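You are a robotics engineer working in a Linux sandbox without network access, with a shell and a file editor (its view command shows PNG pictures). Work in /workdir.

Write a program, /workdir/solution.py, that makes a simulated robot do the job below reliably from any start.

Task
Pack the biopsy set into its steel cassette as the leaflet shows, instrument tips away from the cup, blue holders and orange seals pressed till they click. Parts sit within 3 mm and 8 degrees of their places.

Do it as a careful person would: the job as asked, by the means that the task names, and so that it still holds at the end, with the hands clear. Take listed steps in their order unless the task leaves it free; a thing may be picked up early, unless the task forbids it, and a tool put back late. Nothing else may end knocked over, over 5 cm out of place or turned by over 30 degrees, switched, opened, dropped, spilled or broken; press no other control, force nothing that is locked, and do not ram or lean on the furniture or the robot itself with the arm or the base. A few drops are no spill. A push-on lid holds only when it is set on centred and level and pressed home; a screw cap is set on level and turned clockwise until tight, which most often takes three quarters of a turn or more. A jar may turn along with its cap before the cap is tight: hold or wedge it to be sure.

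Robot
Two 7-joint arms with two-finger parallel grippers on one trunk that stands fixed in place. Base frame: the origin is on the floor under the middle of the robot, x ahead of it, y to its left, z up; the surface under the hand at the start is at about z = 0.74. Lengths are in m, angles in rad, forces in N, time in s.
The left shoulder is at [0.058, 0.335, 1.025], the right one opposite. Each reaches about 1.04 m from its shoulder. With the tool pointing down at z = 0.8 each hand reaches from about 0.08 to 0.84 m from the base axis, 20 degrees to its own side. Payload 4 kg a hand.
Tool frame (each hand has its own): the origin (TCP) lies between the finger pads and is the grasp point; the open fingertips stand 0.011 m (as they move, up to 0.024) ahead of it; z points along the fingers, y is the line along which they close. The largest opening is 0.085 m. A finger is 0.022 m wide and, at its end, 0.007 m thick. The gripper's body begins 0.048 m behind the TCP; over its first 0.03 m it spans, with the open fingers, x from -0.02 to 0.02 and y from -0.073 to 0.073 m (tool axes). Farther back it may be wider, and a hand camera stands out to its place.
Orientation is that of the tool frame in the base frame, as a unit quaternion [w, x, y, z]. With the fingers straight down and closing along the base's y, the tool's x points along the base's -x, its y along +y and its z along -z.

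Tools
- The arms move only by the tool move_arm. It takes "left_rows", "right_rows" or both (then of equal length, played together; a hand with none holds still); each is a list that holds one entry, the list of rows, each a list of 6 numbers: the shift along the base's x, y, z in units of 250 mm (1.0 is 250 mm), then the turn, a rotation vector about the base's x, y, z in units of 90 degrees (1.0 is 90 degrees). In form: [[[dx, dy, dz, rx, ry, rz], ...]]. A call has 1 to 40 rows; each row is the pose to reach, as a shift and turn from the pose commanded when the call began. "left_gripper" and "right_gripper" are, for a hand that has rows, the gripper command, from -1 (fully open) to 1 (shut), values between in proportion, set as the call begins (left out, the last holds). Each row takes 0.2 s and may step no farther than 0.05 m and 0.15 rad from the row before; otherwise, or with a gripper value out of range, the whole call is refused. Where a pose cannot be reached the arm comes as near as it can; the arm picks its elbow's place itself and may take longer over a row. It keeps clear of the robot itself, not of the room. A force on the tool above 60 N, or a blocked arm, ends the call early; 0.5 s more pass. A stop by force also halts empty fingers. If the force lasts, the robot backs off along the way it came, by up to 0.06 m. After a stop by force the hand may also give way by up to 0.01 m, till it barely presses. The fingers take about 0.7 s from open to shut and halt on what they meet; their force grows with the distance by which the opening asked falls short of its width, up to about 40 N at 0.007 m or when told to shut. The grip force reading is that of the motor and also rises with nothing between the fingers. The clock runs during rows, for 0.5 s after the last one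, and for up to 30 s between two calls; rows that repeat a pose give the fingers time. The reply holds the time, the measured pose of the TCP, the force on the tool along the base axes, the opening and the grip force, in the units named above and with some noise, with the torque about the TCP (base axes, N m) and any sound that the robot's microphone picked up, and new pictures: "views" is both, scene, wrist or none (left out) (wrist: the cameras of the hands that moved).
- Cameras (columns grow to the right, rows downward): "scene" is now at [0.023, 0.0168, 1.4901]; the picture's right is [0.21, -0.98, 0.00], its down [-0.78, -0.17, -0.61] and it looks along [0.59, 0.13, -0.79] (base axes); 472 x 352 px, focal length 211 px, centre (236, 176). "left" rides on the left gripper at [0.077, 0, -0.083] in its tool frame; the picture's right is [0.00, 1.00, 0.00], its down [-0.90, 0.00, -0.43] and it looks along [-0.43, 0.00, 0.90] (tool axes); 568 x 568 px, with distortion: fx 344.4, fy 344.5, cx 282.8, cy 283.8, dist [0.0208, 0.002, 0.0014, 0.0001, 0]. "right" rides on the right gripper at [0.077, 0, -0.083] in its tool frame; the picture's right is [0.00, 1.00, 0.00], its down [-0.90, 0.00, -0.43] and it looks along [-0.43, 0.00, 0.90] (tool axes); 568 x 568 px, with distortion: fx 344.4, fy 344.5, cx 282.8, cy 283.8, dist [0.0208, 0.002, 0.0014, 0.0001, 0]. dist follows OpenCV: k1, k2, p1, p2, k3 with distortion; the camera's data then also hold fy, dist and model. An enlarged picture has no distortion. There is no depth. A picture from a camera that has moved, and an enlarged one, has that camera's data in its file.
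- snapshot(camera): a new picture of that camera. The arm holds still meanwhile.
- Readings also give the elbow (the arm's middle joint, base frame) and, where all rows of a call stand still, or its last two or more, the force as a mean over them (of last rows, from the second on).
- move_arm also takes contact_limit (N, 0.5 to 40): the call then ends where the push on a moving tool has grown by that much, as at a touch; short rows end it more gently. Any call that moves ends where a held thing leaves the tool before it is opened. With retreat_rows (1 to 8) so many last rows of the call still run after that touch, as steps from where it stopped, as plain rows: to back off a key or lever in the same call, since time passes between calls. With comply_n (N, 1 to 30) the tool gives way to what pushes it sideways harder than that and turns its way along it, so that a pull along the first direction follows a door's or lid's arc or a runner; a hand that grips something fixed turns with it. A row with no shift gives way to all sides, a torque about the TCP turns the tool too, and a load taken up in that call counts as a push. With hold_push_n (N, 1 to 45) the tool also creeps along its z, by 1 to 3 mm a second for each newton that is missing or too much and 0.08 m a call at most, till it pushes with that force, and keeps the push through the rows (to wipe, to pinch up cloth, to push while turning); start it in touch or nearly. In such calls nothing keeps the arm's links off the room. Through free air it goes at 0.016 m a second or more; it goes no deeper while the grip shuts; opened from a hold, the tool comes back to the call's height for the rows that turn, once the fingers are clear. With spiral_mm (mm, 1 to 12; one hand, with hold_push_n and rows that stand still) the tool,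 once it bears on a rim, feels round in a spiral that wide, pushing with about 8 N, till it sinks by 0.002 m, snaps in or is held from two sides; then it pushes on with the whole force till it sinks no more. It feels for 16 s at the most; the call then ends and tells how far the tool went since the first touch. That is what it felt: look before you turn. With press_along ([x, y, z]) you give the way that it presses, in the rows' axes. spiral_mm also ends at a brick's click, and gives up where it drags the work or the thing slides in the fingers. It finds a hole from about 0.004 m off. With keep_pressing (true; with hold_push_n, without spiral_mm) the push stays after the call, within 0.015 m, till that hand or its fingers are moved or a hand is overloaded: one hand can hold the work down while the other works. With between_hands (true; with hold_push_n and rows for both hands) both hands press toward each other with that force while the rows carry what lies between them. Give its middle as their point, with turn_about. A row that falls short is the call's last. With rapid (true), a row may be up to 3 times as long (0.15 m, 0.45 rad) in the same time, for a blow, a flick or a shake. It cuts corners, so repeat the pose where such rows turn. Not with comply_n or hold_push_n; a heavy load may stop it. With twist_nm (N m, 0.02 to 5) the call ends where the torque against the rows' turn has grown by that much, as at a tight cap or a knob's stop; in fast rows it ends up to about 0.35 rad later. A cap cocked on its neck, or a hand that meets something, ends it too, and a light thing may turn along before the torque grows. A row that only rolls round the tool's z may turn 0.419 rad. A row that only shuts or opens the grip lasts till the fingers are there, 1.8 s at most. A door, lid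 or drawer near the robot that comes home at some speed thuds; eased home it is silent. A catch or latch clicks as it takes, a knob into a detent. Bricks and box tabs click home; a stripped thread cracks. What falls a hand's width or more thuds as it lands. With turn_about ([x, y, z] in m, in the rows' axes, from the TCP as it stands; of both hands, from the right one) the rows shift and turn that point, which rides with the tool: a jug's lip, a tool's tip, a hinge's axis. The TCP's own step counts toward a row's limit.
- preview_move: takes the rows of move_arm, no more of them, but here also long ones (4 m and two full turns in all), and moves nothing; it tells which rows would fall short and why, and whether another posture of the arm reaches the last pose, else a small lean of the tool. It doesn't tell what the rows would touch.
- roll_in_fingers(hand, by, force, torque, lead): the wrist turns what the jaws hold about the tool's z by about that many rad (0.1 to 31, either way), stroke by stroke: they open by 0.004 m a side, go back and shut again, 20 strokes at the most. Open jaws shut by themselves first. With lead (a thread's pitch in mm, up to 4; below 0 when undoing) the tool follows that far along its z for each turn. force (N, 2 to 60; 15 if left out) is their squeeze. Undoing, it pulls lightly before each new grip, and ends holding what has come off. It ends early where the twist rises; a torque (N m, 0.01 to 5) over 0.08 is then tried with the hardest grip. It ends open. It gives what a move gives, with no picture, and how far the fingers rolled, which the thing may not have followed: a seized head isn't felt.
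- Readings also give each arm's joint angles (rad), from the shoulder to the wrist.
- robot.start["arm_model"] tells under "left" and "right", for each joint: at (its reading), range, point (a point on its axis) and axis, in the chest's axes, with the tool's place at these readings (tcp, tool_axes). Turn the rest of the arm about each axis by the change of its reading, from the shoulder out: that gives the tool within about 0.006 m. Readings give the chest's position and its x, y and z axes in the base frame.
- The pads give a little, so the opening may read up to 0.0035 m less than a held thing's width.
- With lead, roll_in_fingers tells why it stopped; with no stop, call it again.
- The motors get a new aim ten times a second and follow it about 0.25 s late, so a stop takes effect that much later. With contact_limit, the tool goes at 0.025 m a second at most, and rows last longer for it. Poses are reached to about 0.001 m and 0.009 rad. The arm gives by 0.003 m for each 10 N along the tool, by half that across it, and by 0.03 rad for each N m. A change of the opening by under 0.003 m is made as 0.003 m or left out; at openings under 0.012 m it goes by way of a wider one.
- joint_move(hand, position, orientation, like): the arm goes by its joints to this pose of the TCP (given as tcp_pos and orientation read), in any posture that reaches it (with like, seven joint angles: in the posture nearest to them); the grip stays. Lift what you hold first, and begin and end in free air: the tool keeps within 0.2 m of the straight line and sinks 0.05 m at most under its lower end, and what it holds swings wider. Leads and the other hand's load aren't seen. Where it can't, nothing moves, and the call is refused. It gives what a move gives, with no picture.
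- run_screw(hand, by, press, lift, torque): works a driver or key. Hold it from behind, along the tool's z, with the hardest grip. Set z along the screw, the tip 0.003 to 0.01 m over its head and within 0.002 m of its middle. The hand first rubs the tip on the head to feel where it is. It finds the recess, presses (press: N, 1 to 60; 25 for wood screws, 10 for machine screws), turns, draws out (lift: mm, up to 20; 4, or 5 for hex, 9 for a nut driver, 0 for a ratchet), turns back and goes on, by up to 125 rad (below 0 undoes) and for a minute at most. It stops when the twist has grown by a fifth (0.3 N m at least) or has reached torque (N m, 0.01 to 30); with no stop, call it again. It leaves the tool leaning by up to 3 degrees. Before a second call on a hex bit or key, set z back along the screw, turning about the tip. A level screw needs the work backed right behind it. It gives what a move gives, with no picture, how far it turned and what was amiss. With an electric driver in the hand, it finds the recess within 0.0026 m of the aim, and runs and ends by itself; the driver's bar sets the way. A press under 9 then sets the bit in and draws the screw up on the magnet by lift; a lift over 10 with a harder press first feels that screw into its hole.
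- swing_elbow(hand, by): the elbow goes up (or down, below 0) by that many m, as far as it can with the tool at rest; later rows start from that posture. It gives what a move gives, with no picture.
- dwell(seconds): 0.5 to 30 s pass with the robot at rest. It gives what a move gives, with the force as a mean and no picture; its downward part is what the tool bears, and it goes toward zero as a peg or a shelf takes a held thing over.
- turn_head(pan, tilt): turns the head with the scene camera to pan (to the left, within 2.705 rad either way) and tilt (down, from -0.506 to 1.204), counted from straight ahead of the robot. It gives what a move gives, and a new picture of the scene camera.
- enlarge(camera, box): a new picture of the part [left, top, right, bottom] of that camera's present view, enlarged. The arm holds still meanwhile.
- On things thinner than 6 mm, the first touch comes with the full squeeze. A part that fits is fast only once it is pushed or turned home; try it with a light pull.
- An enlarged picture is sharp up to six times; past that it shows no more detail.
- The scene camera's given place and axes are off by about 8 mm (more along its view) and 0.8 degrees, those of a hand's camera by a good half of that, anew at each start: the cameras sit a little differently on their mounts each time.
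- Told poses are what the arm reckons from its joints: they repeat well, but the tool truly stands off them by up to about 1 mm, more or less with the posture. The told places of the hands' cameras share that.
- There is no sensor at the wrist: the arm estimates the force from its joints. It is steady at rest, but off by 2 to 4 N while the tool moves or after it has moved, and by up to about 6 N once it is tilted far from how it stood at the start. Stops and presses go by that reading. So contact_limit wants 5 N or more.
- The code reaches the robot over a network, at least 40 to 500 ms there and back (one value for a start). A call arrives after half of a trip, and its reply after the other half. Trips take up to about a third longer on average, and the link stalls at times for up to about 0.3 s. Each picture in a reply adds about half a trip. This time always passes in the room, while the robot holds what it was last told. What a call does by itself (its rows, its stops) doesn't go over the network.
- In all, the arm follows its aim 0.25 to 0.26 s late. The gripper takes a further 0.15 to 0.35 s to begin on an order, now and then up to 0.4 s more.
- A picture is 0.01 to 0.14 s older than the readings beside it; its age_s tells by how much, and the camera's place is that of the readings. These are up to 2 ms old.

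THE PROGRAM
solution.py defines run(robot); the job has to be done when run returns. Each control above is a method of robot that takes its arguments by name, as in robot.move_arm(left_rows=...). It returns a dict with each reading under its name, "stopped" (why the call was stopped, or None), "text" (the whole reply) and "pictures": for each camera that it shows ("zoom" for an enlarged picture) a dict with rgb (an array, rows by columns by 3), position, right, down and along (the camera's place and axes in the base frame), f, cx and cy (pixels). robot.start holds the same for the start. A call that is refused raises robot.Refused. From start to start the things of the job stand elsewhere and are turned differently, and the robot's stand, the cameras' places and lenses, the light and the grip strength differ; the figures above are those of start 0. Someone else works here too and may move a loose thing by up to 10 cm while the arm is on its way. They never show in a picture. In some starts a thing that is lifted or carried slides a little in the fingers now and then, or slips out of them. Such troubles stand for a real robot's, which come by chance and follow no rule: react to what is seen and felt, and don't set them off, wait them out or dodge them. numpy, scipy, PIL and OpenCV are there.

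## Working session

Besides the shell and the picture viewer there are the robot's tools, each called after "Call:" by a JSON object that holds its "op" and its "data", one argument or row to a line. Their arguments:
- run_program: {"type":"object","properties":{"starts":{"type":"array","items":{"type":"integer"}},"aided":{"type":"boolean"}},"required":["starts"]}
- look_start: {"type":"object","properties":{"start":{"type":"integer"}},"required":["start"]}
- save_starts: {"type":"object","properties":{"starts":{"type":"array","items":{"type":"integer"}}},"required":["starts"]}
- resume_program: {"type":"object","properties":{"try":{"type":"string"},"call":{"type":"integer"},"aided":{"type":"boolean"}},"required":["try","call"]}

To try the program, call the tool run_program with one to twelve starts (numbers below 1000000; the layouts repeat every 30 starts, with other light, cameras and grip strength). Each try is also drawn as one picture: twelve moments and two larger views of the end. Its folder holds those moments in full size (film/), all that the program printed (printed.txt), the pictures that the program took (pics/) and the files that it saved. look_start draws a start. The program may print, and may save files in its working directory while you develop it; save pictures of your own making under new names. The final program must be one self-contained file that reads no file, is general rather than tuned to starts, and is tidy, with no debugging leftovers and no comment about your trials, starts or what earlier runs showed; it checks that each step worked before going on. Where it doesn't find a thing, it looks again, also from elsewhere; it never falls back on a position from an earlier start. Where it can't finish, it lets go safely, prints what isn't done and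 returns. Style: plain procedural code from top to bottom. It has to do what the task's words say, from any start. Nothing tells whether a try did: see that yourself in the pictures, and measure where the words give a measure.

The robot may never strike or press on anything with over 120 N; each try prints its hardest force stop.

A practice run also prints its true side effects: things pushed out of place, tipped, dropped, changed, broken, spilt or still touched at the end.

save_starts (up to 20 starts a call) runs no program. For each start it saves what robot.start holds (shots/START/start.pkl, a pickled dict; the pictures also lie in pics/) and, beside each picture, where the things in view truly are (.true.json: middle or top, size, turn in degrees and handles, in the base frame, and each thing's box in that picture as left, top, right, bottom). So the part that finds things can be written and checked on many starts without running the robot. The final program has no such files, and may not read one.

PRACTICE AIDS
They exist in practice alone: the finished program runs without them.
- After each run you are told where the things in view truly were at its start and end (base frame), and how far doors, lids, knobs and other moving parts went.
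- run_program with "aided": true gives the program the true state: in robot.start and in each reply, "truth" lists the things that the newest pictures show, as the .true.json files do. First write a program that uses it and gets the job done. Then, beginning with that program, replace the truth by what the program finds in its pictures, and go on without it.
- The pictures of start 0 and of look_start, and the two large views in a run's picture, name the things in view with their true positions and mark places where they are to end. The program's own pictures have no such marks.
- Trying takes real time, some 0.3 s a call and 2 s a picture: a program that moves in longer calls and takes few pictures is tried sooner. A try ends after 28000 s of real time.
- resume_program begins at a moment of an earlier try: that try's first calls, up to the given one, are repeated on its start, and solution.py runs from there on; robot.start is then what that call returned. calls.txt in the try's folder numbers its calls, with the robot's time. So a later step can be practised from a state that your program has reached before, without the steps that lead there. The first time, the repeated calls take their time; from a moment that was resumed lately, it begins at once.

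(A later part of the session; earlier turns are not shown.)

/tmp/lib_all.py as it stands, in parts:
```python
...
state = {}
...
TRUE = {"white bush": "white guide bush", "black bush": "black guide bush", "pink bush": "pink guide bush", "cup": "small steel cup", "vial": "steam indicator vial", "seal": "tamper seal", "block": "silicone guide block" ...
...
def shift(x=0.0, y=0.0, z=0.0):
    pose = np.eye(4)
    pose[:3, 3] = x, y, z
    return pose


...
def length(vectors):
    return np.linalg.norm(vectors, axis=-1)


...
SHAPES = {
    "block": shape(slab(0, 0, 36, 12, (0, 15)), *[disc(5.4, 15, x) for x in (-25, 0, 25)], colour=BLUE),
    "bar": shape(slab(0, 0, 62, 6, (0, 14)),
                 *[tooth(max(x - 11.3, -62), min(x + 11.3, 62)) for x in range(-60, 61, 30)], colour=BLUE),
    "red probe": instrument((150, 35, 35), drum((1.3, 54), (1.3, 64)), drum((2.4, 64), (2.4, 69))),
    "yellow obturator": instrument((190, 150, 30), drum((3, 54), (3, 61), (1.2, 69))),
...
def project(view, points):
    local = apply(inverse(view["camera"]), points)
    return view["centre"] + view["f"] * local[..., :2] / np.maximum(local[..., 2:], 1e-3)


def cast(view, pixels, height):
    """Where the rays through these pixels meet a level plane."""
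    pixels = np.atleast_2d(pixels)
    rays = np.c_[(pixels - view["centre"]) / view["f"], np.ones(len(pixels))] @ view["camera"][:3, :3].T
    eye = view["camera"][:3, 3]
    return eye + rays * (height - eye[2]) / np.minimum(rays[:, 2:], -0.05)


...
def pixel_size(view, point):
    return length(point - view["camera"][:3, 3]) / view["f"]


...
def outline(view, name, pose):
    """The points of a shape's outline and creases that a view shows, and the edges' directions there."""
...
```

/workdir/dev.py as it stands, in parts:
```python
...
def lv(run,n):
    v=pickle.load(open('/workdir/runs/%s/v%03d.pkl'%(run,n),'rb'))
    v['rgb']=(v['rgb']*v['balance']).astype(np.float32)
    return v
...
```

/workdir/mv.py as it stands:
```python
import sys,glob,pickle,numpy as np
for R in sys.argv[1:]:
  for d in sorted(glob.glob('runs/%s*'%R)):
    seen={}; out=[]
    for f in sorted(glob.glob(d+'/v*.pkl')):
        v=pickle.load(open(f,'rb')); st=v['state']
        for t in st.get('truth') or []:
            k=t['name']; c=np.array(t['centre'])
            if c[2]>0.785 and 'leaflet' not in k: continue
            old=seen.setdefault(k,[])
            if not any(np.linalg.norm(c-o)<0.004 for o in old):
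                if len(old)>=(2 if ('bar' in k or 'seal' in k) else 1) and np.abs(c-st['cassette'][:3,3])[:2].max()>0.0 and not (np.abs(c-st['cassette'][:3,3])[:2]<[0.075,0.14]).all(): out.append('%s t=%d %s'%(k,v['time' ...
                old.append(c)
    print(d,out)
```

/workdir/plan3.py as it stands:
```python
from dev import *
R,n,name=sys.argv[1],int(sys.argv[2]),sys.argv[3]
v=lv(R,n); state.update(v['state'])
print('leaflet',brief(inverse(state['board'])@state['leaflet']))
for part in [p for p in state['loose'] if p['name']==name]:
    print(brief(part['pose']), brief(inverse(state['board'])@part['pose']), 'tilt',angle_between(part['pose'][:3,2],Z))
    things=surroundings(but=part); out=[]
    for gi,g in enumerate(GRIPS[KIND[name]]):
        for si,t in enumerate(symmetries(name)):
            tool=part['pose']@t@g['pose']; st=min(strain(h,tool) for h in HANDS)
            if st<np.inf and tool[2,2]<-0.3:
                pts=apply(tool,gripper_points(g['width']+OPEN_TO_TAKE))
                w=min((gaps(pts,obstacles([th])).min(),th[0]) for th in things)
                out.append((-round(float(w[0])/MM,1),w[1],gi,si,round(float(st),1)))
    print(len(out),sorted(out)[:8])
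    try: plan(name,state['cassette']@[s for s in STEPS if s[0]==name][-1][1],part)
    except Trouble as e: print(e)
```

```bash
cd /workdir && python3 sm.py 022 2>&1 | cut -c1-220 | head -120
```

```text
== runs/022_start10 The set is packed and sealed.
608.9 examine white bush 0.27/0 0.39/1 [600.8,186.8,770.6] [93.4,23.2,-18.0]
632.6 examine white bush 0.33/0 0.33/1 [516.1,112.1,748.4] [-3.4,3.9,0.7]
647.1 examine white bush 0.24/0 0.38/1 [517.0,152.6,770.8] [70.0,75.5,-68.4]
662.0 examine white bush 0.30/0 0.35/1 [471.3,173.9,745.6] [-77.4,59.0,58.0]
730.2 plan white bush 6.77 87 | take right g18 1.8 | place right g18 1.9 | take right g12 0.0 | seat right g12 0.1
743.9 last look white bush 0.06 0.62 [0.3,1.0,0.0] [0.0,-0.0,-0.1]
743.9 TROUBLE white bush it is no longer there
752.7 examine white bush 0.10/0 0.34/1 [658.3,-322.1,778.2] [98.9,55.1,-38.7] T [72.3,55.2,27.3] tilt 86 (est 109.8)
770.9 plan white bush 13.28 373 | take right g26 3.0 | place right g26 2.4 | take right g16 1.1 | place right g16 0.7 | take right g12 0.0 | seat right g12 0.1
812.7 plan white bush 4.99 98 | take right g16 1.1 | place right g16 0.7 | take right g12 0.0 | seat right g12 0.1
  tops: white 1.5>-0.3; black 2.7>0.1; pink -0.3>-0.3
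  spirals:   cpu 171
== runs/022_start11 Stopped, bar: no grip reaches it
Not done: bar, purple gauge, green tamper, yellow obturator, red probe, white bush, black bush, pink bush, vial, cup, lid, seal, seal
218.8 last look bar 0.67 0.97 [0.5,-0.1,-0.1] [0.1,-0.0,-0.1] T [2.4,0.4,1.1] tilt 90 (est 90.0)
239.8 last look bar 0.75 0.46 [-0.9,0.5,2.1] [-0.1,-0.2,0.3] T [0.3,1.0,1.7] tilt 60 (est 59.7)
285.0 TROUBLE bar no grip reaches it
297.2 TROUBLE bar no grip reaches it
309.5 TROUBLE bar no grip reaches it
321.4 TROUBLE bar no grip reaches it
333.3 TROUBLE bar no grip reaches it
344.4 TROUBLE bar no grip reaches it
356.9 TROUBLE bar no grip reaches it
369.7 TROUBLE bar no grip reaches it
382.3 TROUBLE bar no grip reaches it
394.7 TROUBLE bar no grip reaches it
  tops: 
  spirals:   cpu 100
== runs/022_start12 The set is packed and sealed.
311.7 CHECK bar 0.75 [-2.7,0.3,1.7] [-0.0,2.2,0.0] T [-0.1,0.4,-1.3] tilt 2 (est 2.2)
996.6 examine cup 0.41/0 0.42/1 [695.4,-405.2,738.2] [13.5,0.0,-0.1] T [-0.6,-1.5,-6.2] tilt 15 (est 13.5)
1007.6 last look cup 0.64 0.35 [-0.1,1.6,0.0] [0.0,0.0,0.2] T [-0.7,0.1,-3.1] tilt 15 (est 13.5)
1167.8 CHECK seal 0.93 [-0.1,0.0,2.0] [0.1,-0.6,0.3] T [0.6,0.3,-0.6] tilt 0 (est 0.7)
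1240.1 CHECK seal 0.89 [-0.0,0.2,2.1] [0.2,-0.4,-0.4] T [0.0,0.3,-0.6] tilt 0 (est 0.5)
  tops: bar 2.7>2.9 FAIL; bar 2.5>0.7; bar 0.2>0.2; white 1.8>0.1; black 1.0>0.6; pink 0.5>0.5; seal 1.9>1.7; seal 1.5>1.5
  spirals:   cpu 99
== runs/022_start13 The set is packed and sealed.
1026.5 last look seal 0.51 0.65 [-0.7,1.6,0.0] [0.0,-0.0,-0.0] T [-1.9,-0.9,7.2] tilt 0 (est 4.5)
1036.4 in hand seal 0.43 [-0.2,-0.3,-0.6] [-0.1,-1.0,-0.0] T [-2.7,-0.2,7.5] tilt 4 (est 0.8)
1121.3 TROUBLE seal it does not go in
1124.7 in hand seal 0.46 [-0.1,-0.0,0.2] [-0.2,0.4,-0.0] T [-1.9,-1.1,6.7] tilt 20 (est 0.6)
1209.4 TROUBLE seal it does not go in
1209.4 plan seal 0.05 1 | place right g12 0.0
1213.4 in hand seal 0.46 [0.1,-0.2,1.1] [0.1,-0.7,0.0] T [-2.0,0.3,5.2] tilt 14 (est 0.6)
1236.8 last look seal 0.59 0.79 [0.6,1.5,-0.0] [-0.0,0.0,0.0] T [2.3,-0.0,8.1] tilt 0 (est 2.6)
1246.8 in hand seal 0.77 [1.1,0.3,2.3] [0.0,-3.4,0.0] T [1.7,2.0,6.1] tilt 3 (est 3.2)
1270.5 CHECK seal 0.93 [0.0,-0.1,2.0] [0.0,-0.0,-0.3] T [0.2,-0.9,0.4] tilt 0 (est 0.0)
  tops: white 3.0>-0.5; black 0.3>0.3; pink -0.6>-0.6; seal -0.2>-0.2
  spirals:   cpu 116
== runs/022_start14 The set is packed and sealed.
266.5 last look bar 0.11 0.35 [0.3,-0.4,0.0] [-0.0,-0.0,-0.2] T [-31.0,-70.4,5.9] tilt 90 (est 90.1)
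266.5 TROUBLE bar it is no longer there
274.9 examine bar 0.12/0 0.12/1 [596.7,391.6,750.8] [75.2,55.7,47.5] T [-30.7,-68.9,4.8] tilt 90 (est 90.0)
  tops: bar 0.7>-0.3; white 2.3>-0.5; black -0.2>-0.2; pink 0.0>0.0
  spirals:   cpu 109
== runs/022_start15 The set is packed and sealed.
531.2 r [503.6,267.5,814.3] [17.1,-15.9,-2.5] w 0.0 30.5 stopped in row 4 (right hand): the held thing left the tool; the commanded pose is now the measured one
531.2 LOST yellow obturator
531.2 TROUBLE yellow obturator it slipped out of the fingers
776.2 CHECK black bush 0.79 [-1.8,-0.4,1.6] [2.0,-3.6,0.1] T [-0.5,0.2,-0.8] tilt 5 (est 4.1)
801.8 plan pink bush 12.76 432 | take right g20 2.4 | place right g20 2.4 | take right g16 1.1 | place right g16 0.7 | take right g12 0.0 | seat right g12 0.0
843.0 plan pink bush 5.00 93 | take right g16 1.2 | place right g16 0.7 | take right g12 0.0 | seat right g12 0.0
1135.4 last look seal 0.63 0.74 [-0.1,2.4,0.0] [-0.1,-0.0,-0.1] T [1.8,1.5,7.6] tilt 0 (est 3.6)
1148.5 in hand seal 0.74 [1.0,0.3,1.9] [0.1,-2.1,0.0] T [0.8,2.6,4.9] tilt 3 (est 2.0)
  tops: white 1.8>-0.2; black 0.1>0.1; pink 0.1>0.1
  spirals:   cpu 123
== runs/022_start16 The set is packed and sealed.
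793.9 CHECK pink bush 0.84 [2.1,-0.4,1.3] [1.3,5.4,0.0] T [0.2,0.3,0.0] tilt 6 (est 5.5)
  tops: white -0.5>-0.5; black 2.7>-0.5; pink -0.1>-0.1
  spirals:   cpu 95
== runs/022_start17 The set is packed and sealed.
44.3 l [574.9,44.1,931.5] [-38.6,-32.7,73.9] w 0.0853 0.2 left hand out of reach,approached as far as the arm can: row 12 (row 12: joint 1,7 at its end (1 is at the shoulder); short by 0.003 m and 0.052 rad)
44.3 short of the way,going by joints
305.6 in hand bar 0.38 [-0.3,0.5,-0.0] [0.0,0.6,0.5] T [-0.0,0.9,2.8] tilt 60 (est 59.9)
312.8 last look bar 0.32 0.53 [0.1,0.2,-1.1] [0.2,-0.1,0.0] T [0.0,1.1,1.7] tilt 60 (est 60.0)
1128.9 examine cup 0.48/0 0.48/1 [523.0,-377.1,739.6] [1.0,-1.2,1.6] T [0.7,0.6,-0.4] tilt 0 (est 1.6)
1371.4 r [641.7,-185.3,829.0] [3.5,-13.0,20.8] w 0.0 33.6 stopped in row 10 (right hand): the held thing left the tool; the commanded pose is now the measured one
1371.4 LOST seal
1371.4 TROUBLE seal it slipped out of the fingers
1379.8 plan seal 4.65 61 | take left g6 2.6 | seat left g6 2.0
1514.6 TROUBLE seal it does not go in
1614.4 TROUBLE seal it does not go in
1614.4 plan seal 2.26 75 | place left g6 2.3
1651.4 plan seal 4.59 44 | take right g17 2.7 | seat right g17 1.9
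  tops: white 0.9>-0.7; black -0.6>-0.6; pink -0.9>-0.9
  spirals:   cpu 115
== runs/022_start18 The set is packed and sealed.
173.3 plan block 3.71 12 | take right g7 3.1 | seat right g7 0.6
203.3 in hand block 0.66 [-0.1,0.6,2.7] [0.3,0.6,-0.2] T [1.0,-1.1,0.5] tilt 11 (est 0.6)
454.3 last look bar 0.81 0.63 [-2.0,0.5,0.9] [-0.2,0.3,-0.2] T [-0.5,0.3,-0.3] tilt 60 (est 60.2)
545.6 last look purple gauge 0.29 0.37 [-0.4,-0.1,-0.0] [0.0,0.0,-0.6] T [0.7,-0.0,0.2] tilt 15 (est 90.0)
545.6 TROUBLE purple gauge it is no longer there
553.6 examine purple gauge 0.47/0 0.47/1 [611.8,288.4,763.4] [-0.1,89.5,0.7] T [1.3,-0.6,-1.6] tilt 15 (est 89.5)
745.2 in hand yellow obturator 0.41 [-0.1,0.5,0.7] [-0.0,0.1,0.1] T [1.0,-0.9,0.2] tilt 2 (est 90.0)
807.3 in hand red probe 0.35 [-0.1,0.2,0.2] [0.0,1.5,-0.3] T [0.1,0.5,0.3] tilt 19 (est 91.5)
977.3 CHECK black bush 0.76 [2.3,-0.0,2.0] [0.4,4.1,0.1] T [0.2,-0.3,-0.0] tilt 7 (est 4.1)
1003.6 plan pink bush 7.21 83 | take left g17 2.2 | place left g17 1.6 | take right g13 0.0 | seat right g13 0.4
1026.5 last look pink bush 0.33 0.55 [-0.0,0.4,-0.0] [-0.0,-0.0,-0.3] T [-0.4,-0.2,0.8] tilt 90 (est 86.0)
1048.6 in hand pink bush 0.34 [-0.6,-0.0,0.6] [0.1,1.6,0.1] T [-2.1,-0.1,-3.0] tilt 4 (est 1.5)
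1217.1 examine cup 0.44/0 0.45/1 [505.2,-161.3,740.3] [0.6,-16.3,-0.7] T [-0.8,1.6,-4.2] tilt 18 (est 16.3)
1304.1 last look lid 0.45 0.59 [0.1,-1.2,-0.0] [-0.2,0.0,-0.1] T [1.3,-2.3,1.0] tilt 0 (est 0.2)
1320.6 in hand lid 0.40 [0.0,-0.1,1.1] [0.1,-1.6,-0.2] T [0.7,-0.1,-0.4] tilt 0 (est 1.8)
1449.8 CHECK seal 0.94 [0.2,0.4,2.2] [-0.3,-0.0,0.1] T [-0.2,0.3,0.4] tilt 0 (est 0.3)
  tops: bar -0.1>-1.0; bar -0.8>-0.8; white -0.7>-0.7; black 0.5>0.5; pink -0.6>-0.6; seal 1.0>0.7
  spirals:   cpu 106
== runs/022_start19 The set is packed and sealed.
600.1 in hand red probe 0.58 [-1.8,0.1,1.6] [0.0,3.5,-0.1] T [0.6,-0.6,-0.1] tilt 17 (est 86.6)
730.1 CHECK black bush 0.65 [2.2,0.7,2.5] [-1.5,4.2,0.1] T [0.9,-1.2,0.0] tilt 8 (est 4.5)
945.6 in hand lid 0.37 [-0.3,-0.2,0.4] [-0.1,-0.0,-0.3] T [-0.1,0.2,-0.3] tilt 0 (est 0.0)
  tops: block -0.4>-0.4; white 0.4>0.4; black -0.1>-0.1; pink 0.8>-0.4
  spirals:   cpu 93
== runs/022_start36 The set is packed and sealed.
435.1 examine green tamper 0.47/0 0.47/1 [458.9,70.9,765.5] [1.1,87.5,0.9] T [-1.6,0.9,0.9] tilt 15 (est 87.5)
1013.9 plan seal 10.41 545 | take right g3 1.9 | place right g3 1.6 | take right g17 2.2 | seat right g17 1.7
1033.4 in hand seal 0.84 [-1.2,0.0,2.4] [0.0,1.1,0.2] T [0.1,-0.2,-1.1] tilt 90 (est 90.6)
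1048.7 plan seal 4.29 27 | take right g17 2.6 | seat right g17 1.7
  tops: white 3.2>-0.1; black 0.0>0.0; pink 3.1>0.2
  spirals:   cpu 96
== runs/022_start63 Stopped, cup: it is no longer there
```

```bash
cd /workdir && python3 sm.py 022_start63 2>&1 | cut -c1-220 | head -40; sed -n '/STEP cup/,$p' runs/022_start63/log.txt | sed -e 's/, /,/g' -e 's/  */ /g' | cut -c1-210 | head -50
```

```text
== runs/022_start63 Stopped, cup: it is no longer there
Not done: cup, lid, seal, seal
1086.0 r [700.9,-75.2,833.3] [1.8,-15.8,14.5] w 0.0 23.0 stops so far: 1 stopped in row 8 (right hand): the held thing left the tool; the commanded pose is now the measured one
1086.0 LOST cup
1086.0 TROUBLE cup it slipped out of the fingers
1093.5 examine cup 0.48/0 0.48/1 [719.5,-84.6,773.3] [73.9,73.9,-66.2] T [-49.5,-27.6,13.7] tilt 18 (est 96.3)
1093.5 plan cup 10.37 177 | take left g22 2.2 | place left g22 1.6 | take right g7 2.0 | seat right g7 1.6
1111.2 last look cup 0.23 0.82 [0.8,-0.5,-0.0] [0.0,0.0,-0.2] T [-48.7,-28.1,13.7] tilt 18 (est 96.3)
1111.2 TROUBLE cup it is no longer there
1128.4 examine cup 0.34/0 0.49/1 [712.6,-105.6,822.0] [39.3,86.6,36.8] T [-42.4,-34.7,63.3] tilt 18 (est 92.8)
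1143.3 examine cup 0.44/0 0.44/1 [713.1,-105.3,822.0] [39.5,87.1,36.7] T [-41.9,-34.3,63.1] tilt 18 (est 93.4)
1143.3 plan cup 9.53 138 | take right g20 1.5 | place right g20 1.6 | take right g7 1.8 | seat right g7 1.6
1151.7 last look cup 0.42 0.85 [1.4,0.1,-0.0] [0.0,-0.0,0.7] T [-40.5,-34.2,63.1] tilt 18 (est 93.4)
1166.5 TROUBLE cup the fingers missed it
1174.3 examine cup 0.43/0 0.43/1 [713.3,-104.8,822.2] [39.7,87.4,36.6] T [-41.7,-33.9,63.3] tilt 18 (est 93.8)
1174.3 plan cup 9.57 151 | take right g25 1.6 | place right g25 1.5 | take left g7 1.6 | seat left g7 1.8
1186.1 last look cup 0.13 0.34 [0.4,0.5,0.1] [0.0,0.0,0.1] T [-41.3,-33.4,63.4] tilt 18 (est 93.8)
1186.1 TROUBLE cup it is no longer there
1197.8 examine cup 0.44/0 0.44/1 [713.5,-106.2,829.0] [39.7,87.4,36.7] T [-41.5,-35.3,70.1] tilt 18 (est 93.7)
1197.8 plan cup 9.60 158 | take right g26 1.6 | place right g26 1.5 | take left g7 1.6 | seat left g7 1.8
1209.4 last look cup 0.30 0.34 [0.6,0.2,0.1] [0.0,-0.0,-0.0] T [-40.9,-35.1,70.2] tilt 18 (est 93.7)
1219.1 TROUBLE cup the fingers missed it
1230.3 plan cup 9.63 159 | take right g27 1.6 | place right g27 1.5 | take left g7 1.6 | seat left g7 1.8
1241.1 last look cup 0.36 0.33 [0.1,0.4,0.1] [-0.0,-0.0,-0.4] T [-40.7,-36.7,78.5] tilt 18 (est 93.9)
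1253.9 TROUBLE cup the fingers missed it
1265.0 examine cup 0.48/0 0.48/1 [714.8,-109.4,844.7] [40.1,87.7,36.7] T [-40.3,-38.5,85.7] tilt 18 (est 94.1)
1265.0 plan cup 9.66 152 | take left g20 1.5 | place left g20 1.7 | take right g7 1.8 | seat right g7 1.6
1280.9 last look cup 0.08 0.04 [-0.2,-0.2,0.0] [-0.0,-0.0,-0.2] T [-40.4,-38.8,85.7] tilt 18 (est 94.1)
1280.9 TROUBLE cup it is no longer there
1297.9 plan cup 9.72 173 | take right g22 1.6 | place right g22 1.6 | take left g8 1.8 | seat left g8 1.7
1306.8 last look cup 0.03 0.51 [0.3,0.0,0.0] [0.0,0.0,0.1] T [-39.4,-39.8,92.1] tilt 18 (est 93.9)
1306.8 TROUBLE cup it is no longer there
1317.1 examine cup 0.48/0 0.48/1 [715.6,-111.0,851.7] [39.6,87.7,36.4] T [-39.4,-40.1,92.8] tilt 18 (est 94.1)
1317.1 plan cup 9.74 173 | take right g1 1.6 | place right g1 1.5 | take left g7 1.8 | seat left g7 1.8
1329.5 last look cup 0.33 0.28 [0.8,0.1,0.0] [0.0,0.0,-0.3] T [-38.6,-40.0,92.8] tilt 18 (est 94.1)
1344.2 TROUBLE cup the fingers missed it
1357.8 plan cup 9.77 165 | take right g2 1.8 | place right g2 1.5 | take right g7 1.8 | seat right g7 1.6
1374.3 last look cup 0.26 0.32 [-0.2,0.2,0.0] [0.0,-0.0,-0.7] T [-39.6,-41.1,99.5] tilt 18 (est 93.9)
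1374.3 TROUBLE cup it is no longer there
  tops: bar 0.3>-0.2; white -1.1>-1.1; black -0.9>-0.9; pink 1.9>-0.7
1049.8 79 STEP cup
1055.5 79 l [360.0,520.7,1030.3] [-1.6,4.9,31.9] err [0.0,0.7,0.3] F [1.0,1.9,0.8] w 0.0847 0.1 stops so far: 1
1059.9 79 r [710.2,-238.3,876.8] [1.3,-18.2,8.4] err [0.2,0.4,-1.0] F [-1.4,2.6,-3.0] w 0.0851 0.1 stops so far: 1
1061.4 79 photo 99 right
1064.1 79 r [602.8,-144.2,877.9] [2.9,-18.3,19.0] err [-0.3,0.2,0.1] F [-2.7,2.7,-2.8] w 0.0851 0.0 stops so far: 1
1065.7 79 photo 100 right
1065.7 80 examine cup 0.61/0 0.61/1 [724.9,-177.8,747.2] [-1.7,-2.4,-0.3] TRUE est-true [1.3,-0.4,-0.8] yaw 75.0 tilt 0 (est 2.9)
1065.7 81 settled [723.6,-176.9,748.0] [-0.0,-0.0,-0.3] TRUE est-true [0.6,0.1,0.0] yaw 75.0 tilt 0 (est 0.0)
1065.7 81 stock cup 2.00 [724,-177,762]; seal 0.93 [564,-379,748]; seal 0.90 [544,-330,748]; lid 0.70 [503,0,769]
1065.7 81 plan cup 0.02 3 | take right g13 0.0 [717,-179,782,2,-16,15] | seat right g13 0.0 [701,-75,786,2,-16,15]
1070.4 81 r [717.6,-178.6,825.8] [2.0,-16.0,14.6] err [0.1,-0.1,-1.3] F [-3.0,1.8,-2.0] w 0.0444 0.1 stops so far: 1
1071.9 81 photo 101 right
1071.9 81 last look cup 0.65 0.53 [-0.7,0.1,-0.1] [-0.0,0.1,-0.1] TRUE est-true [-0.1,0.2,-0.1] yaw 75.0 tilt 0 (est 0.1)
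1074.0 81 r [716.1,-178.1,803.2] [2.0,-16.0,14.6] err [-0.7,0.3,-0.9] F [-1.6,2.1,-2.8] w 0.0444 0.0 stops so far: 1
1075.4 81 r [716.7,-178.4,803.9] [1.8,-16.0,14.2] err [-0.5,0.2,-0.7] F [-0.4,2.3,-3.2] w 0.0444 0.0 stops so far: 1
1076.9 81 r [716.9,-178.2,804.0] [2.0,-15.8,14.6] err [-0.3,0.4,-0.7] F [-0.4,2.3,-2.9] w 0.0444 0.1 stops so far: 1
1079.6 81 r [716.7,-178.1,782.3] [2.0,-15.7,14.6] err [-0.5,0.5,-0.4] F [-2.0,-0.6,-1.3] w 0.0444 0.0 stops so far: 1
1081.7 81 r [716.9,-178.0,782.8] [2.0,-15.8,14.6] err [-0.3,0.6,0.1] F [-2.0,-0.1,-0.8] w 0.0355 40.5 stops so far: 1
1083.4 81 r [716.8,-177.9,812.6] [2.0,-15.8,14.6] err [-0.4,0.7,-0.1] F [-4.0,1.8,-4.2] w 0.0355 41.0 stops so far: 1
1086.0 81 r [700.9,-75.2,833.3] [1.8,-15.8,14.5] err [-0.4,0.0,29.6] F [-3.3,3.3,-1.8] w 0.0 23.0 stops so far: 1 stopped in row 8 (right hand): the held thing left the tool; the commanded pose is now the measu
1086.0 81 LOST cup
1086.0 81 TROUBLE cup it slipped out of the fingers
1087.7 81 r [693.7,-146.6,883.2] [2.4,-18.0,16.3] err [-0.5,-0.5,-0.2] F [-2.2,3.1,-1.3] w 0.0851 0.0 stops so far: 1
1089.3 81 photo 102 right
1091.9 81 r [591.0,-49.0,883.8] [4.3,-17.8,27.8] err [-0.5,0.3,0.4] F [-2.4,1.0,-2.1] w 0.0851 0.2 stops so far: 1
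1093.5 81 photo 103 right
1093.5 84 examine cup 0.48/0 0.48/1 [719.5,-84.6,773.3] [73.9,73.9,-66.2] TRUE est-true [-49.5,-27.6,13.7] yaw 139.0 tilt 18 (est 96.3)
1093.5 84 settled [719.5,-84.6,773.3] [73.9,73.9,-66.2] TRUE est-true [-49.5,-27.6,13.7] yaw 139.0 tilt 18 (est 96.3)
1093.5 85 stock cup 2.00 [720,-99,772]; seal 0.93 [564,-379,748]; seal 0.90 [544,-330,748]; lid 0.70 [503,0,769]
1093.5 86 plan cup 10.37 177 | take left g22 2.2 [719,-87,783,-36,-36,-85] | place left g22 1.6 [516,-367,768,-41,-41,-83] | take right g7 2.0 [516,-400,770,45,-45,82] | seat right g7 1.6 [696,-70,786,-46,6,159
1103.4 86 r [360.3,-520.9,1030.3] [1.7,4.9,-31.7] err [0.3,-0.9,0.3] F [-0.9,4.6,0.1] w 0.0851 0.1 stops so far: 1
1109.6 86 l [719.7,-86.5,828.5] [-35.9,-35.1,-84.7] err [0.2,0.4,0.3] F [-0.9,-0.6,4.3] w 0.044 0.0 stops so far: 1
1111.2 86 photo 104 left
1111.2 86 last look cup 0.23 0.82 [0.8,-0.5,-0.0] [0.0,0.0,-0.2] TRUE est-true [-48.7,-28.1,13.7] yaw 139.0 tilt 18 (est 96.3)
1111.2 86 TROUBLE cup it is no longer there
1117.8 86 l [359.7,521.0,1030.8] [-1.5,5.1,31.9] err [-0.3,1.0,0.8] F [1.2,-0.2,0.8] w 0.044 0.0 stops so far: 1
1122.6 86 r [706.1,-168.6,889.6] [2.1,-17.8,14.1] err [0.1,-0.2,0.5] F [-2.0,2.1,-1.6] w 0.0851 0.0 stops so far: 1
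1124.1 86 photo 105 right
1126.8 86 r [602.2,-71.5,889.4] [4.1,-17.7,25.5] err [-0.6,0.1,0.3] F [-2.5,1.1,-1.4] w 0.0851 0.1 stops so far: 1
1128.4 86 photo 106 right
1128.4 92 examine cup 0.34/0 0.49/1 [712.6,-105.6,822.0] [39.3,86.6,36.8] TRUE est-true [-42.4,-34.7,63.3] yaw 139.0 tilt 18 (est 92.8)
1128.4 92 settled [712.6,-105.6,822.0] [39.3,86.6,36.8] TRUE est-true [-42.4,-34.7,63.3] yaw 139.0 tilt 18 (est 92.8)
1128.4 92 stock cup 2.00 [727,-106,821]; seal 0.93 [564,-379,748]; seal 0.90 [544,-330,748]; lid 0.70 [503,0,769]
1137.5 92 r [712.1,-175.8,938.7] [2.3,-17.8,13.7] err [-0.3,-0.6,-0.0] F [-1.8,2.2,-3.1] w 0.0851 0.1 stops so far: 1
1139.0 92 photo 107 right
1141.7 92 r [609.5,-77.9,939.2] [4.2,-17.9,24.6] err [-0.5,-0.4,0.5] F [-2.5,2.8,-2.2] w 0.0851 0.0 stops so far: 1
1143.3 92 photo 108 right
1143.3 95 examine cup 0.44/0 0.44/1 [713.1,-105.3,822.0] [39.5,87.1,36.7] TRUE est-true [-41.9,-34.3,63.1] yaw 139.0 tilt 18 (est 93.4)
1143.3 95 settled [713.1,-105.3,822.0] [39.5,87.1,36.7] TRUE est-true [-41.9,-34.3,63.1] yaw 139.0 tilt 18 (est 93.4)
1143.3 96 stock cup 2.00 [727,-105,821]; seal 0.93 [564,-379,748]; seal 0.90 [544,-330,748]; lid 0.70 [503,0,769]
```

```bash
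cd /workdir && cat vv.py; grep -n "examine seal" -B3 runs/022_start13/log.txt | grep -E "photo|examine" | cut -c1-200 | head -8;  grep -n "examine seal" -B3 runs/022_start15/log.txt | grep -E "photo|examine" | cut -c1-200; grep -n "examine seal" -B3 runs/022_start17/log.txt | grep -E "photo|examine" | cut -c1-200; grep -n "examine bar" -B3 runs/022_start11/log.txt | grep -E "photo|examine" | cut -c1-200 | head -6; python3 vv.py 3 500 022_start63:102 022_start63:103 022_start63:106
```

```text
from dev import *
# vv.py cols size run:n ...
cols=int(sys.argv[1]);sz=int(sys.argv[2]);ims=[]
for k in sys.argv[3:]:
    run,n=k.split(':'); run=glob.glob('runs/'+run.replace('_','_start'))[0][5:]
    a=np.clip(lv(run,int(n))['rgb']*1.15,0,255).astype(np.uint8)[:,:,::-1]
    a=cv2.resize(a,(sz,sz),interpolation=cv2.INTER_AREA); cv2.putText(a,k,(3,14),0,0.5,(0,255,255),2); ims.append(a)
while len(ims)%cols: ims.append(np.zeros((sz,sz,3),np.uint8))
cv2.imwrite('m.png',np.vstack([np.hstack(ims[i:i+cols]) for i in range(0,len(ims),cols)]))
693- 974.4   107     photo 113 left
695- 977.6   107     photo 114 left
696: 977.6   108 examine seal 0.90/0 0.90/1 [432.4, 2.2, 739.5] [0.2, -0.6, 5.3] TRUE est-true [0.3, -0.9, -0.0] yaw 140.0 tilt 0 (est 0.7)
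729-1019.4   108     photo 118 right
731-1022.6   108     photo 119 right
732:1022.6   109 examine seal 0.71/0 0.71/1 [621.3, -332.2, 754.7] [2.1, -4.0, 1.7] TRUE est-true [-1.3, -2.5, 7.2] yaw -115.0 tilt 0 (est 4.5)
867-1225.8   110     photo 126 right
869-1229.0   111     photo 127 right
767-1124.1   118     photo 124 right
769-1127.5   118     photo 125 right
770:1127.5   122 examine seal 0.65/0 0.65/1 [632.7, -167.4, 755.1] [3.3, 1.6, 0.6] TRUE est-true [1.9, -0.9, 7.6] yaw 58.0 tilt 0 (est 3.7)
802-1169.9   123     photo 129 right
804-1173.2   123     photo 130 right
805:1173.2   123 examine seal 0.74/0 0.74/1 [427.0, -337.1, 736.8] [0.7, -0.4, 2.5] TRUE est-true [-0.1, -0.3, -2.7] yaw -145.0 tilt 0 (est 0.8)
677-1273.7   109     photo 119 right
679-1278.7   109     photo 120 right
680:1278.7   109 examine seal 0.72/0 0.72/1 [392.0, -335.2, 736.6] [0.9, -0.3, 0.4] TRUE est-true [-0.1, -0.3, -3.0] yaw -72.0 tilt 0 (est 1.0)
717-1345.5   110     photo 124 right
719-1350.3   110     photo 125 right
720:1350.3   110 examine seal 0.87/0 0.87/1 [714.0, -303.9, 740.3] [-0.3, -0.7, -3.0] TRUE est-true [-0.2, 0.1, 0.8] yaw 49.0 tilt 0 (est 0.8)
737-1375.1   111     photo 127 right
739-1379.8   111     photo 128 right
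740:1379.8   111 examine seal 0.87/0 0.87/1 [687.5, -206.1, 756.1] [126.6, 4.8, -125.7] TRUE est-true [0.0, 0.4, -1.0] yaw 93.0 tilt 90 (est 90.4)
872-1646.4   113     photo 135 right
874-1651.4   113     photo 136 right
875:1651.4   114 examine seal 0.79/0 0.79/1 [484.6, -354.3, 748.2] [67.0, 65.8, -69.0] TRUE est-true [-0.3, 0.2, -0.3] yaw -1.0 tilt 87 (est 86.6)
107- 208.2    40     photo 27 left
109- 211.7    41     photo 28 left
110: 211.7    41 examine bar 0.67/0 0.67/1 [572.5, 404.6, 745.8] [89.5, 22.8, 22.4] TRUE est-true [2.0, 0.5, -0.5] yaw 118.0 tilt 90 (est 91.6)
156- 281.6    45     photo 34 left
158- 285.0    45     photo 35 left
159: 285.0    46 examine bar 0.77/0 0.77/1 [405.9, 130.5, 744.2] [68.5, -70.5, -70.9] TRUE est-true [1.4, -0.1, -1.8] yaw -2.0 tilt 90 (est 89.9)Traceback (most recent call last):
  File "/workdir/vv.py", line 5, in <module>
    run,n=k.split(':'); run=glob.glob('runs/'+run.replace('_','_start'))[0][5:]
                            ~~~~~~~~~~~~~~~~~~~~~~~~~~~~~~~~~~~~~~~~~~~~^^^
IndexError: list index out of range
```

```bash
cd /workdir && python3 vv.py 4 400 022_63:102 022_63:103 022_63:106 022_11:35 022_13:118 022_13:119 022_15:125 022_17:120
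```

```text
(no output)
```

View /workdir/m.png

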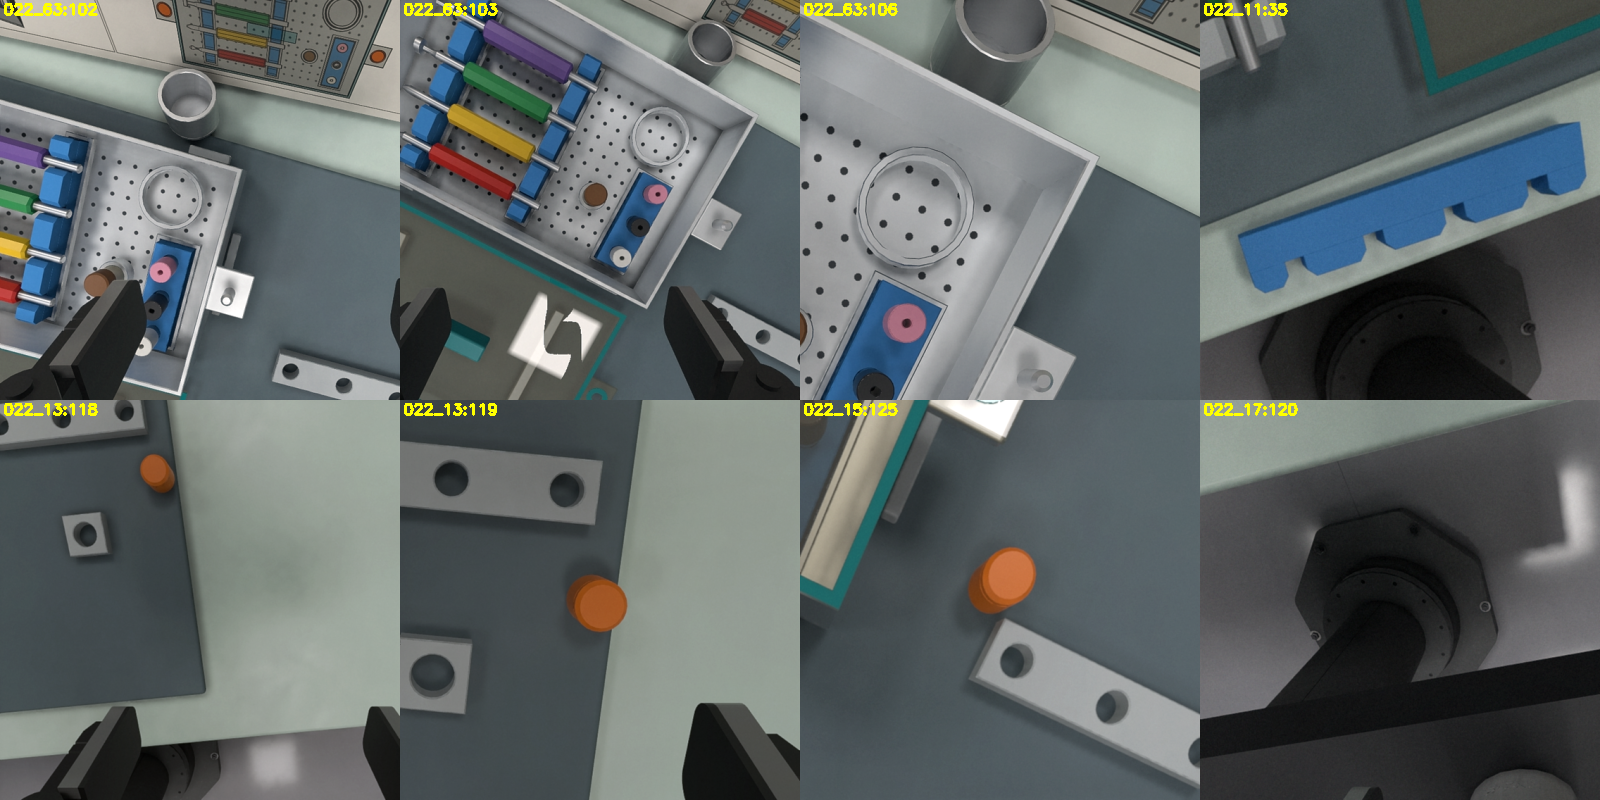

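```bash
cd /workdir && cat > ov.py <<'E'
from dev import *
# ov.py name run:n ... overlays the true upright pose
name=sys.argv[1]; ims=[]
for k in sys.argv[2:]:
    run,n=k.split(':'); run=run.replace('_','_start'); v=lv(run,int(n)); state.update(v['state'])
    mid=cast(v,[len(v['rgb'])/2]*2,0.755)[0]
    t=min((t for t in state['truth'] if t['name']==TRUE[name]),key=lambda t:length(np.array(t['centre'])-mid))
    print(k,{a:t[a] for a in t if a not in('name',)})
    c=SHAPES[name]['corners']; pose=shift(*np.array(t['centre'])-(c.max(0)+c.min(0))/2)
    p=project(v,np.array(t['centre'])); r=0.022/pixel_size(v,np.array(t['centre'])); s=200/r
    M=np.array([[s,0,200-s*p[0]],[0,s,200-s*p[1]]])
    im=cv2.warpAffine(np.clip(v['rgb']*1.3,0,255).astype(np.uint8)[:,:,::-1],M,(400,400),flags=cv2.INTER_CUBIC)
    for q in project(v,outline(v,name,pose)[0]): cv2.circle(im,tuple(np.round(M@[*q,1]).astype(int).tolist()),1,(0,255,0),-1)
    cv2.putText(im,k,(3,14),0,0.5,(0,255,255),2); ims.append(im)
while len(ims)%4: ims.append(ims[0]*0)
cv2.imwrite('m.png',np.vstack([np.hstack(ims[i:i+4]) for i in range(0,len(ims),4)]))
E
python3 ov.py seal 022_13:118 022_13:119 022_13:120 022_13:114 022_15:124 022_15:125 022_15:126 022_17:125 | cut -c1-250
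```

```text
022_13:118 {'centre': [0.622, -0.33, 0.756], 'size': [0.018, 0.018, 0.017], 'yaw': -115.0, 'tilt': 0, 'foot_top_z': [0.748, 0.765]}
022_13:119 {'centre': [0.622, -0.33, 0.756], 'size': [0.018, 0.018, 0.017], 'yaw': -115.0, 'tilt': 0, 'foot_top_z': [0.748, 0.765]}
022_13:120 {'centre': [0.622, -0.33, 0.756], 'size': [0.018, 0.018, 0.017], 'yaw': -115.0, 'tilt': 0, 'foot_top_z': [0.748, 0.765]}
022_13:114 {'centre': [0.432, 0.003, 0.748], 'size': [0.018, 0.018, 0.017], 'yaw': 140.0, 'tilt': 0, 'foot_top_z': [0.74, 0.757]}
022_15:124 {'centre': [0.631, -0.167, 0.756], 'size': [0.018, 0.018, 0.017], 'yaw': 58.0, 'tilt': 0, 'foot_top_z': [0.748, 0.765]}
022_15:125 {'centre': [0.631, -0.167, 0.756], 'size': [0.018, 0.018, 0.017], 'yaw': 58.0, 'tilt': 0, 'foot_top_z': [0.748, 0.765]}
022_15:126 {'centre': [0.631, -0.167, 0.756], 'size': [0.018, 0.018, 0.017], 'yaw': 58.0, 'tilt': 0, 'foot_top_z': [0.748, 0.765]}
022_17:125 {'centre': [0.714, -0.304, 0.748], 'size': [0.018, 0.018, 0.017], 'yaw': 49.0, 'tilt': 0, 'foot_top_z': [0.74, 0.757]}
```

View /workdir/m.png

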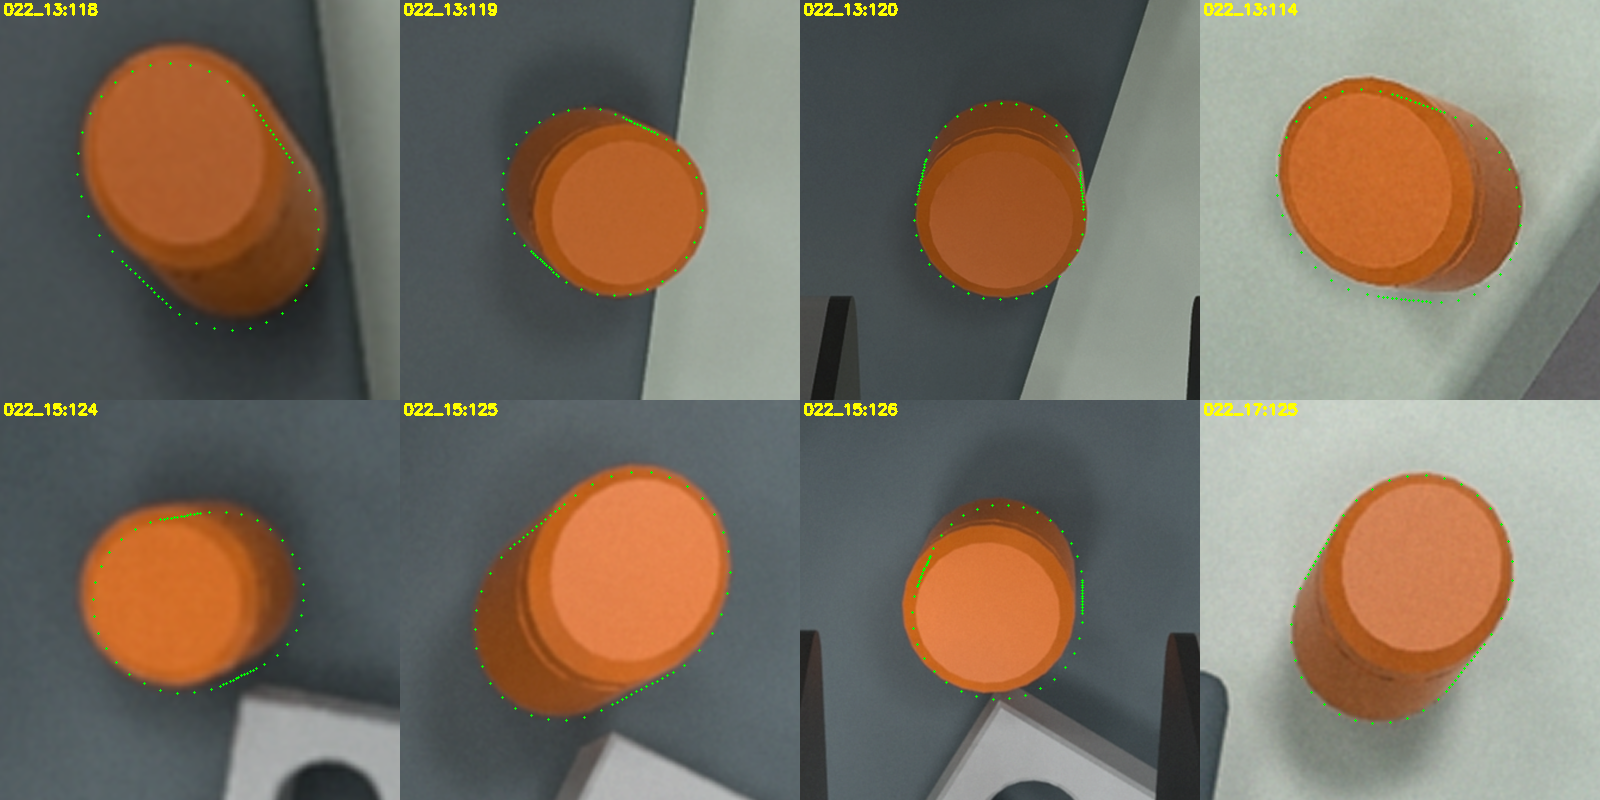

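```bash
cd /workdir && python3 plan3.py 022_start11 36 bar 2>&1 | cut -c1-400; echo; grep -E "stock" runs/022_start10/log.txt | head -1 | cut -c1-700; sed -n '/STEP white/,/STEP black/p' runs/022_start10/log.txt | grep -E "photo|examine|settled|plan|TROUBLE|last" | sed -e 's/, /,/g' -e 's/  */ /g' | cut -c1-170 | awk '/photo/{printf "%s ",$4; next}{print}' | head -24; python3 mv.py 022 2>&1 | tail -12 | cut -c1-200
```

```text
leaflet [211.2, 59.4, -0.1] [-0.0, 0.0, -2.2]
[405.7, 130.3, 747.3] [68.7, -70.2, -70.2] [-177.7, 131.3, 6.0] [68.6, -70.3, -70.3] tilt 90.00107699072394
88 [(3.0, 'board', 36, 0, 0.0), (3.0, 'board', 37, 0, 0.0), (3.0, 'board', 50, 0, 0.0), (3.0, 'board', 51, 0, 0.3), (3.2, 'board', 35, 0, 0.0), (3.2, 'board', 52, 0, 0.3), (3.4, 'board', 34, 0, 0.0), (3.4, 'board', 53, 0, 0.5)]
no grip reaches it

 117.2    38 stock block 0.93 [722, -273, 754]; bar 0.92 [631, 287, 745]; bar 0.91 [794, 208, 753]; seal 0.89 [432, -207, 748]; black bush 0.82 [738, -350, 760]; seal 0.82 [785, -230, 760]; vial 0.81 [501, -375, 764]; yellow obturator 0.77 [560, 221, 763]; pink bush 0.75 [448, -99, 762]; lid 0.69 [552, -50, 769]; red probe 0.66 [558, 154, 763]; cup 0.63 [554, -385, 754]; purple gauge 0.63 [559, 188, 765]; green tamper 0.58 [559, 120, 765]; white bush 0.58 [517, 112, 770]
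69 70  608.9 85 examine white bush 0.27/0 0.39/1 [600.8,186.8,770.6] [93.4,23.2,-18.0] 
71 72 73  632.6 97 examine white bush 0.33/0 0.33/1 [516.1,112.1,748.4] [-3.4,3.9,0.7] 
74 75  647.1 105 examine white bush 0.24/0 0.38/1 [517.0,152.6,770.8] [70.0,75.5,-68.4] 
76 77  662.0 114 examine white bush 0.30/0 0.35/1 [471.3,173.9,745.6] [-77.4,59.0,58.0] 
78 79 80 81 82 83 84 85 86 87  730.2 136 examine white bush 0.57/0 0.57/1 [672.3,-343.0,745.1] [73.6,62.8,-76.1] TRUE est-true [0.2,-0.3,-0.2] yaw 172.0 tilt 90 (est 87.4)
 730.2 136 settled [672.2,-343.1,745.3] [72.3,62.0,-76.6] TRUE est-true [0.2,-0.4,0.3] yaw 172.0 tilt 90 (est 86.0)
 730.2 137 plan white bush 6.77 87 | take right g18 1.8 [668,-372,768,14,11,-97] | place right g18 1.9 [709,-280,779,45,-59,65] | take right g12 0.0 [711,-259,788,0,-8,0]
88  743.9 137 last look white bush 0.06 0.62 [0.3,1.0,0.0] [0.0,-0.0,-0.1] 
 743.9 137 TROUBLE white bush it is no longer there
89 90  752.7 143 examine white bush 0.10/0 0.34/1 [658.3,-322.1,778.2] [98.9,55.1,-38.7] TRUE est-true [72.3,55.2,27.3] yaw -12.0 tilt 86 (est 109.8)
91 92 93  770.9 147 examine white bush 0.66/0 0.66/1 [590.6,-377.9,743.5] [79.0,54.8,-88.1] TRUE est-true [-0.6,-0.4,-1.0] yaw -12.0 tilt 86 (est 84.0)
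 770.9 147 settled [590.2,-377.6,745.3] [80.6,56.2,-86.8] TRUE est-true [-0.9,-0.1,0.4] yaw -12.0 tilt 86 (est 86.0)
 770.9 148 plan white bush 13.28 373 | take right g26 3.0 [586,-390,766,2,5,159] | place right g26 2.4 [521,-266,774,4,2,45] | take right g16 1.1 [506,-251,774,-56,23,125
94  781.9 149 last look white bush 0.68 0.88 [0.2,0.0,-0.1] [-0.0,0.0,-0.2] TRUE est-true [-0.7,-0.1,0.3] yaw -12.0 tilt 86 (est 86.0)
95 96 97  812.7 150 examine white bush 0.66/0 0.66/1 [530.8,-275.3,753.3] [-97.8,40.9,103.2] TRUE est-true [-0.5,-0.0,0.1] yaw -125.0 tilt 86 (est 87.1)
 812.7 150 settled [530.7,-275.2,753.3] [-96.7,40.5,104.0] TRUE est-true [-0.6,0.0,0.3] yaw -125.0 tilt 86 (est 86.0)
 812.7 151 plan white bush 4.99 98 | take right g16 1.1 [507,-251,774,-56,24,125] | place right g16 0.7 [705,-275,784,20,-34,58] | take right g12 0.0 [711,-259,788,0,-8,0
98  821.8 151 last look white bush 0.85 0.45 [0.4,-0.4,-0.0] [0.1,0.1,0.2] TRUE est-true [-0.2,-0.4,0.3] yaw -125.0 tilt 86 (est 85.9)
99 100 101  856.8 154 examine white bush 0.86/0 0.86/1 [713.6,-260.5,748.6] [-0.5,0.3,60.2] TRUE est-true [-0.5,-0.4,1.1] yaw -143.0 tilt 0 (est 0.6)
 856.8 154 settled [713.6,-260.3,748.1] [-0.0,0.0,60.3] TRUE est-true [-0.4,-0.3,0.6] yaw -143.0 tilt 0 (est 0.0)
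 856.8 155 plan white bush 0.11 16 | take right g12 0.0 [710,-260,788,0,-8,0] | seat right g12 0.1 [662,-136,797,0,-8,0]
102  863.5 155 last look white bush 0.92 0.94 [0.2,0.1,-0.1] [-0.0,0.1,-0.0] TRUE est-true [-0.2,-0.2,0.5] yaw -143.0 tilt 0 (est 0.1)
103 104 105 106 runs/022_start10 ['white guide bush t=749 [0.586, -0.391, 0.746]', 'white guide bush t=796 [0.519, -0.265, 0.774]', 'white guide bush t=809 [0.521, -0.265, 0.754]', 'white guide bush t=839 [0.714, -0.
runs/022_start11 []
runs/022_start12 []
runs/022_start13 ['tamper seal t=1213 [0.717, -0.26, 0.771]', 'tamper seal t=1225 [0.714, -0.261, 0.756]']
runs/022_start14 ['notched silicone bar t=266 [0.638, 0.456, 0.746]']
runs/022_start15 ['blunt obturator t=541 [0.518, 0.276, 0.769]', 'pink guide bush t=823 [0.665, -0.199, 0.774]', 'pink guide bush t=839 [0.665, -0.2, 0.754]', 'pink guide bush t=870 [0.664, -0.208, 0.
runs/022_start16 []
runs/022_start17 ['tamper seal t=1375 [0.679, -0.207, 0.757]', 'tamper seal t=1624 [0.485, -0.362, 0.769]', 'tamper seal t=1646 [0.485, -0.363, 0.749]']
runs/022_start18 ['pink guide bush t=1048 [0.767, -0.16, 0.785]', 'pink guide bush t=1069 [0.765, -0.16, 0.762]']
runs/022_start19 []
runs/022_start36 ['tamper seal t=1033 [0.487, -0.459, 0.768]', 'tamper seal t=1045 [0.489, -0.46, 0.749]']
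runs/022_start63 ['small steel cup t=1089 [0.769, -0.071, 0.758]']
```

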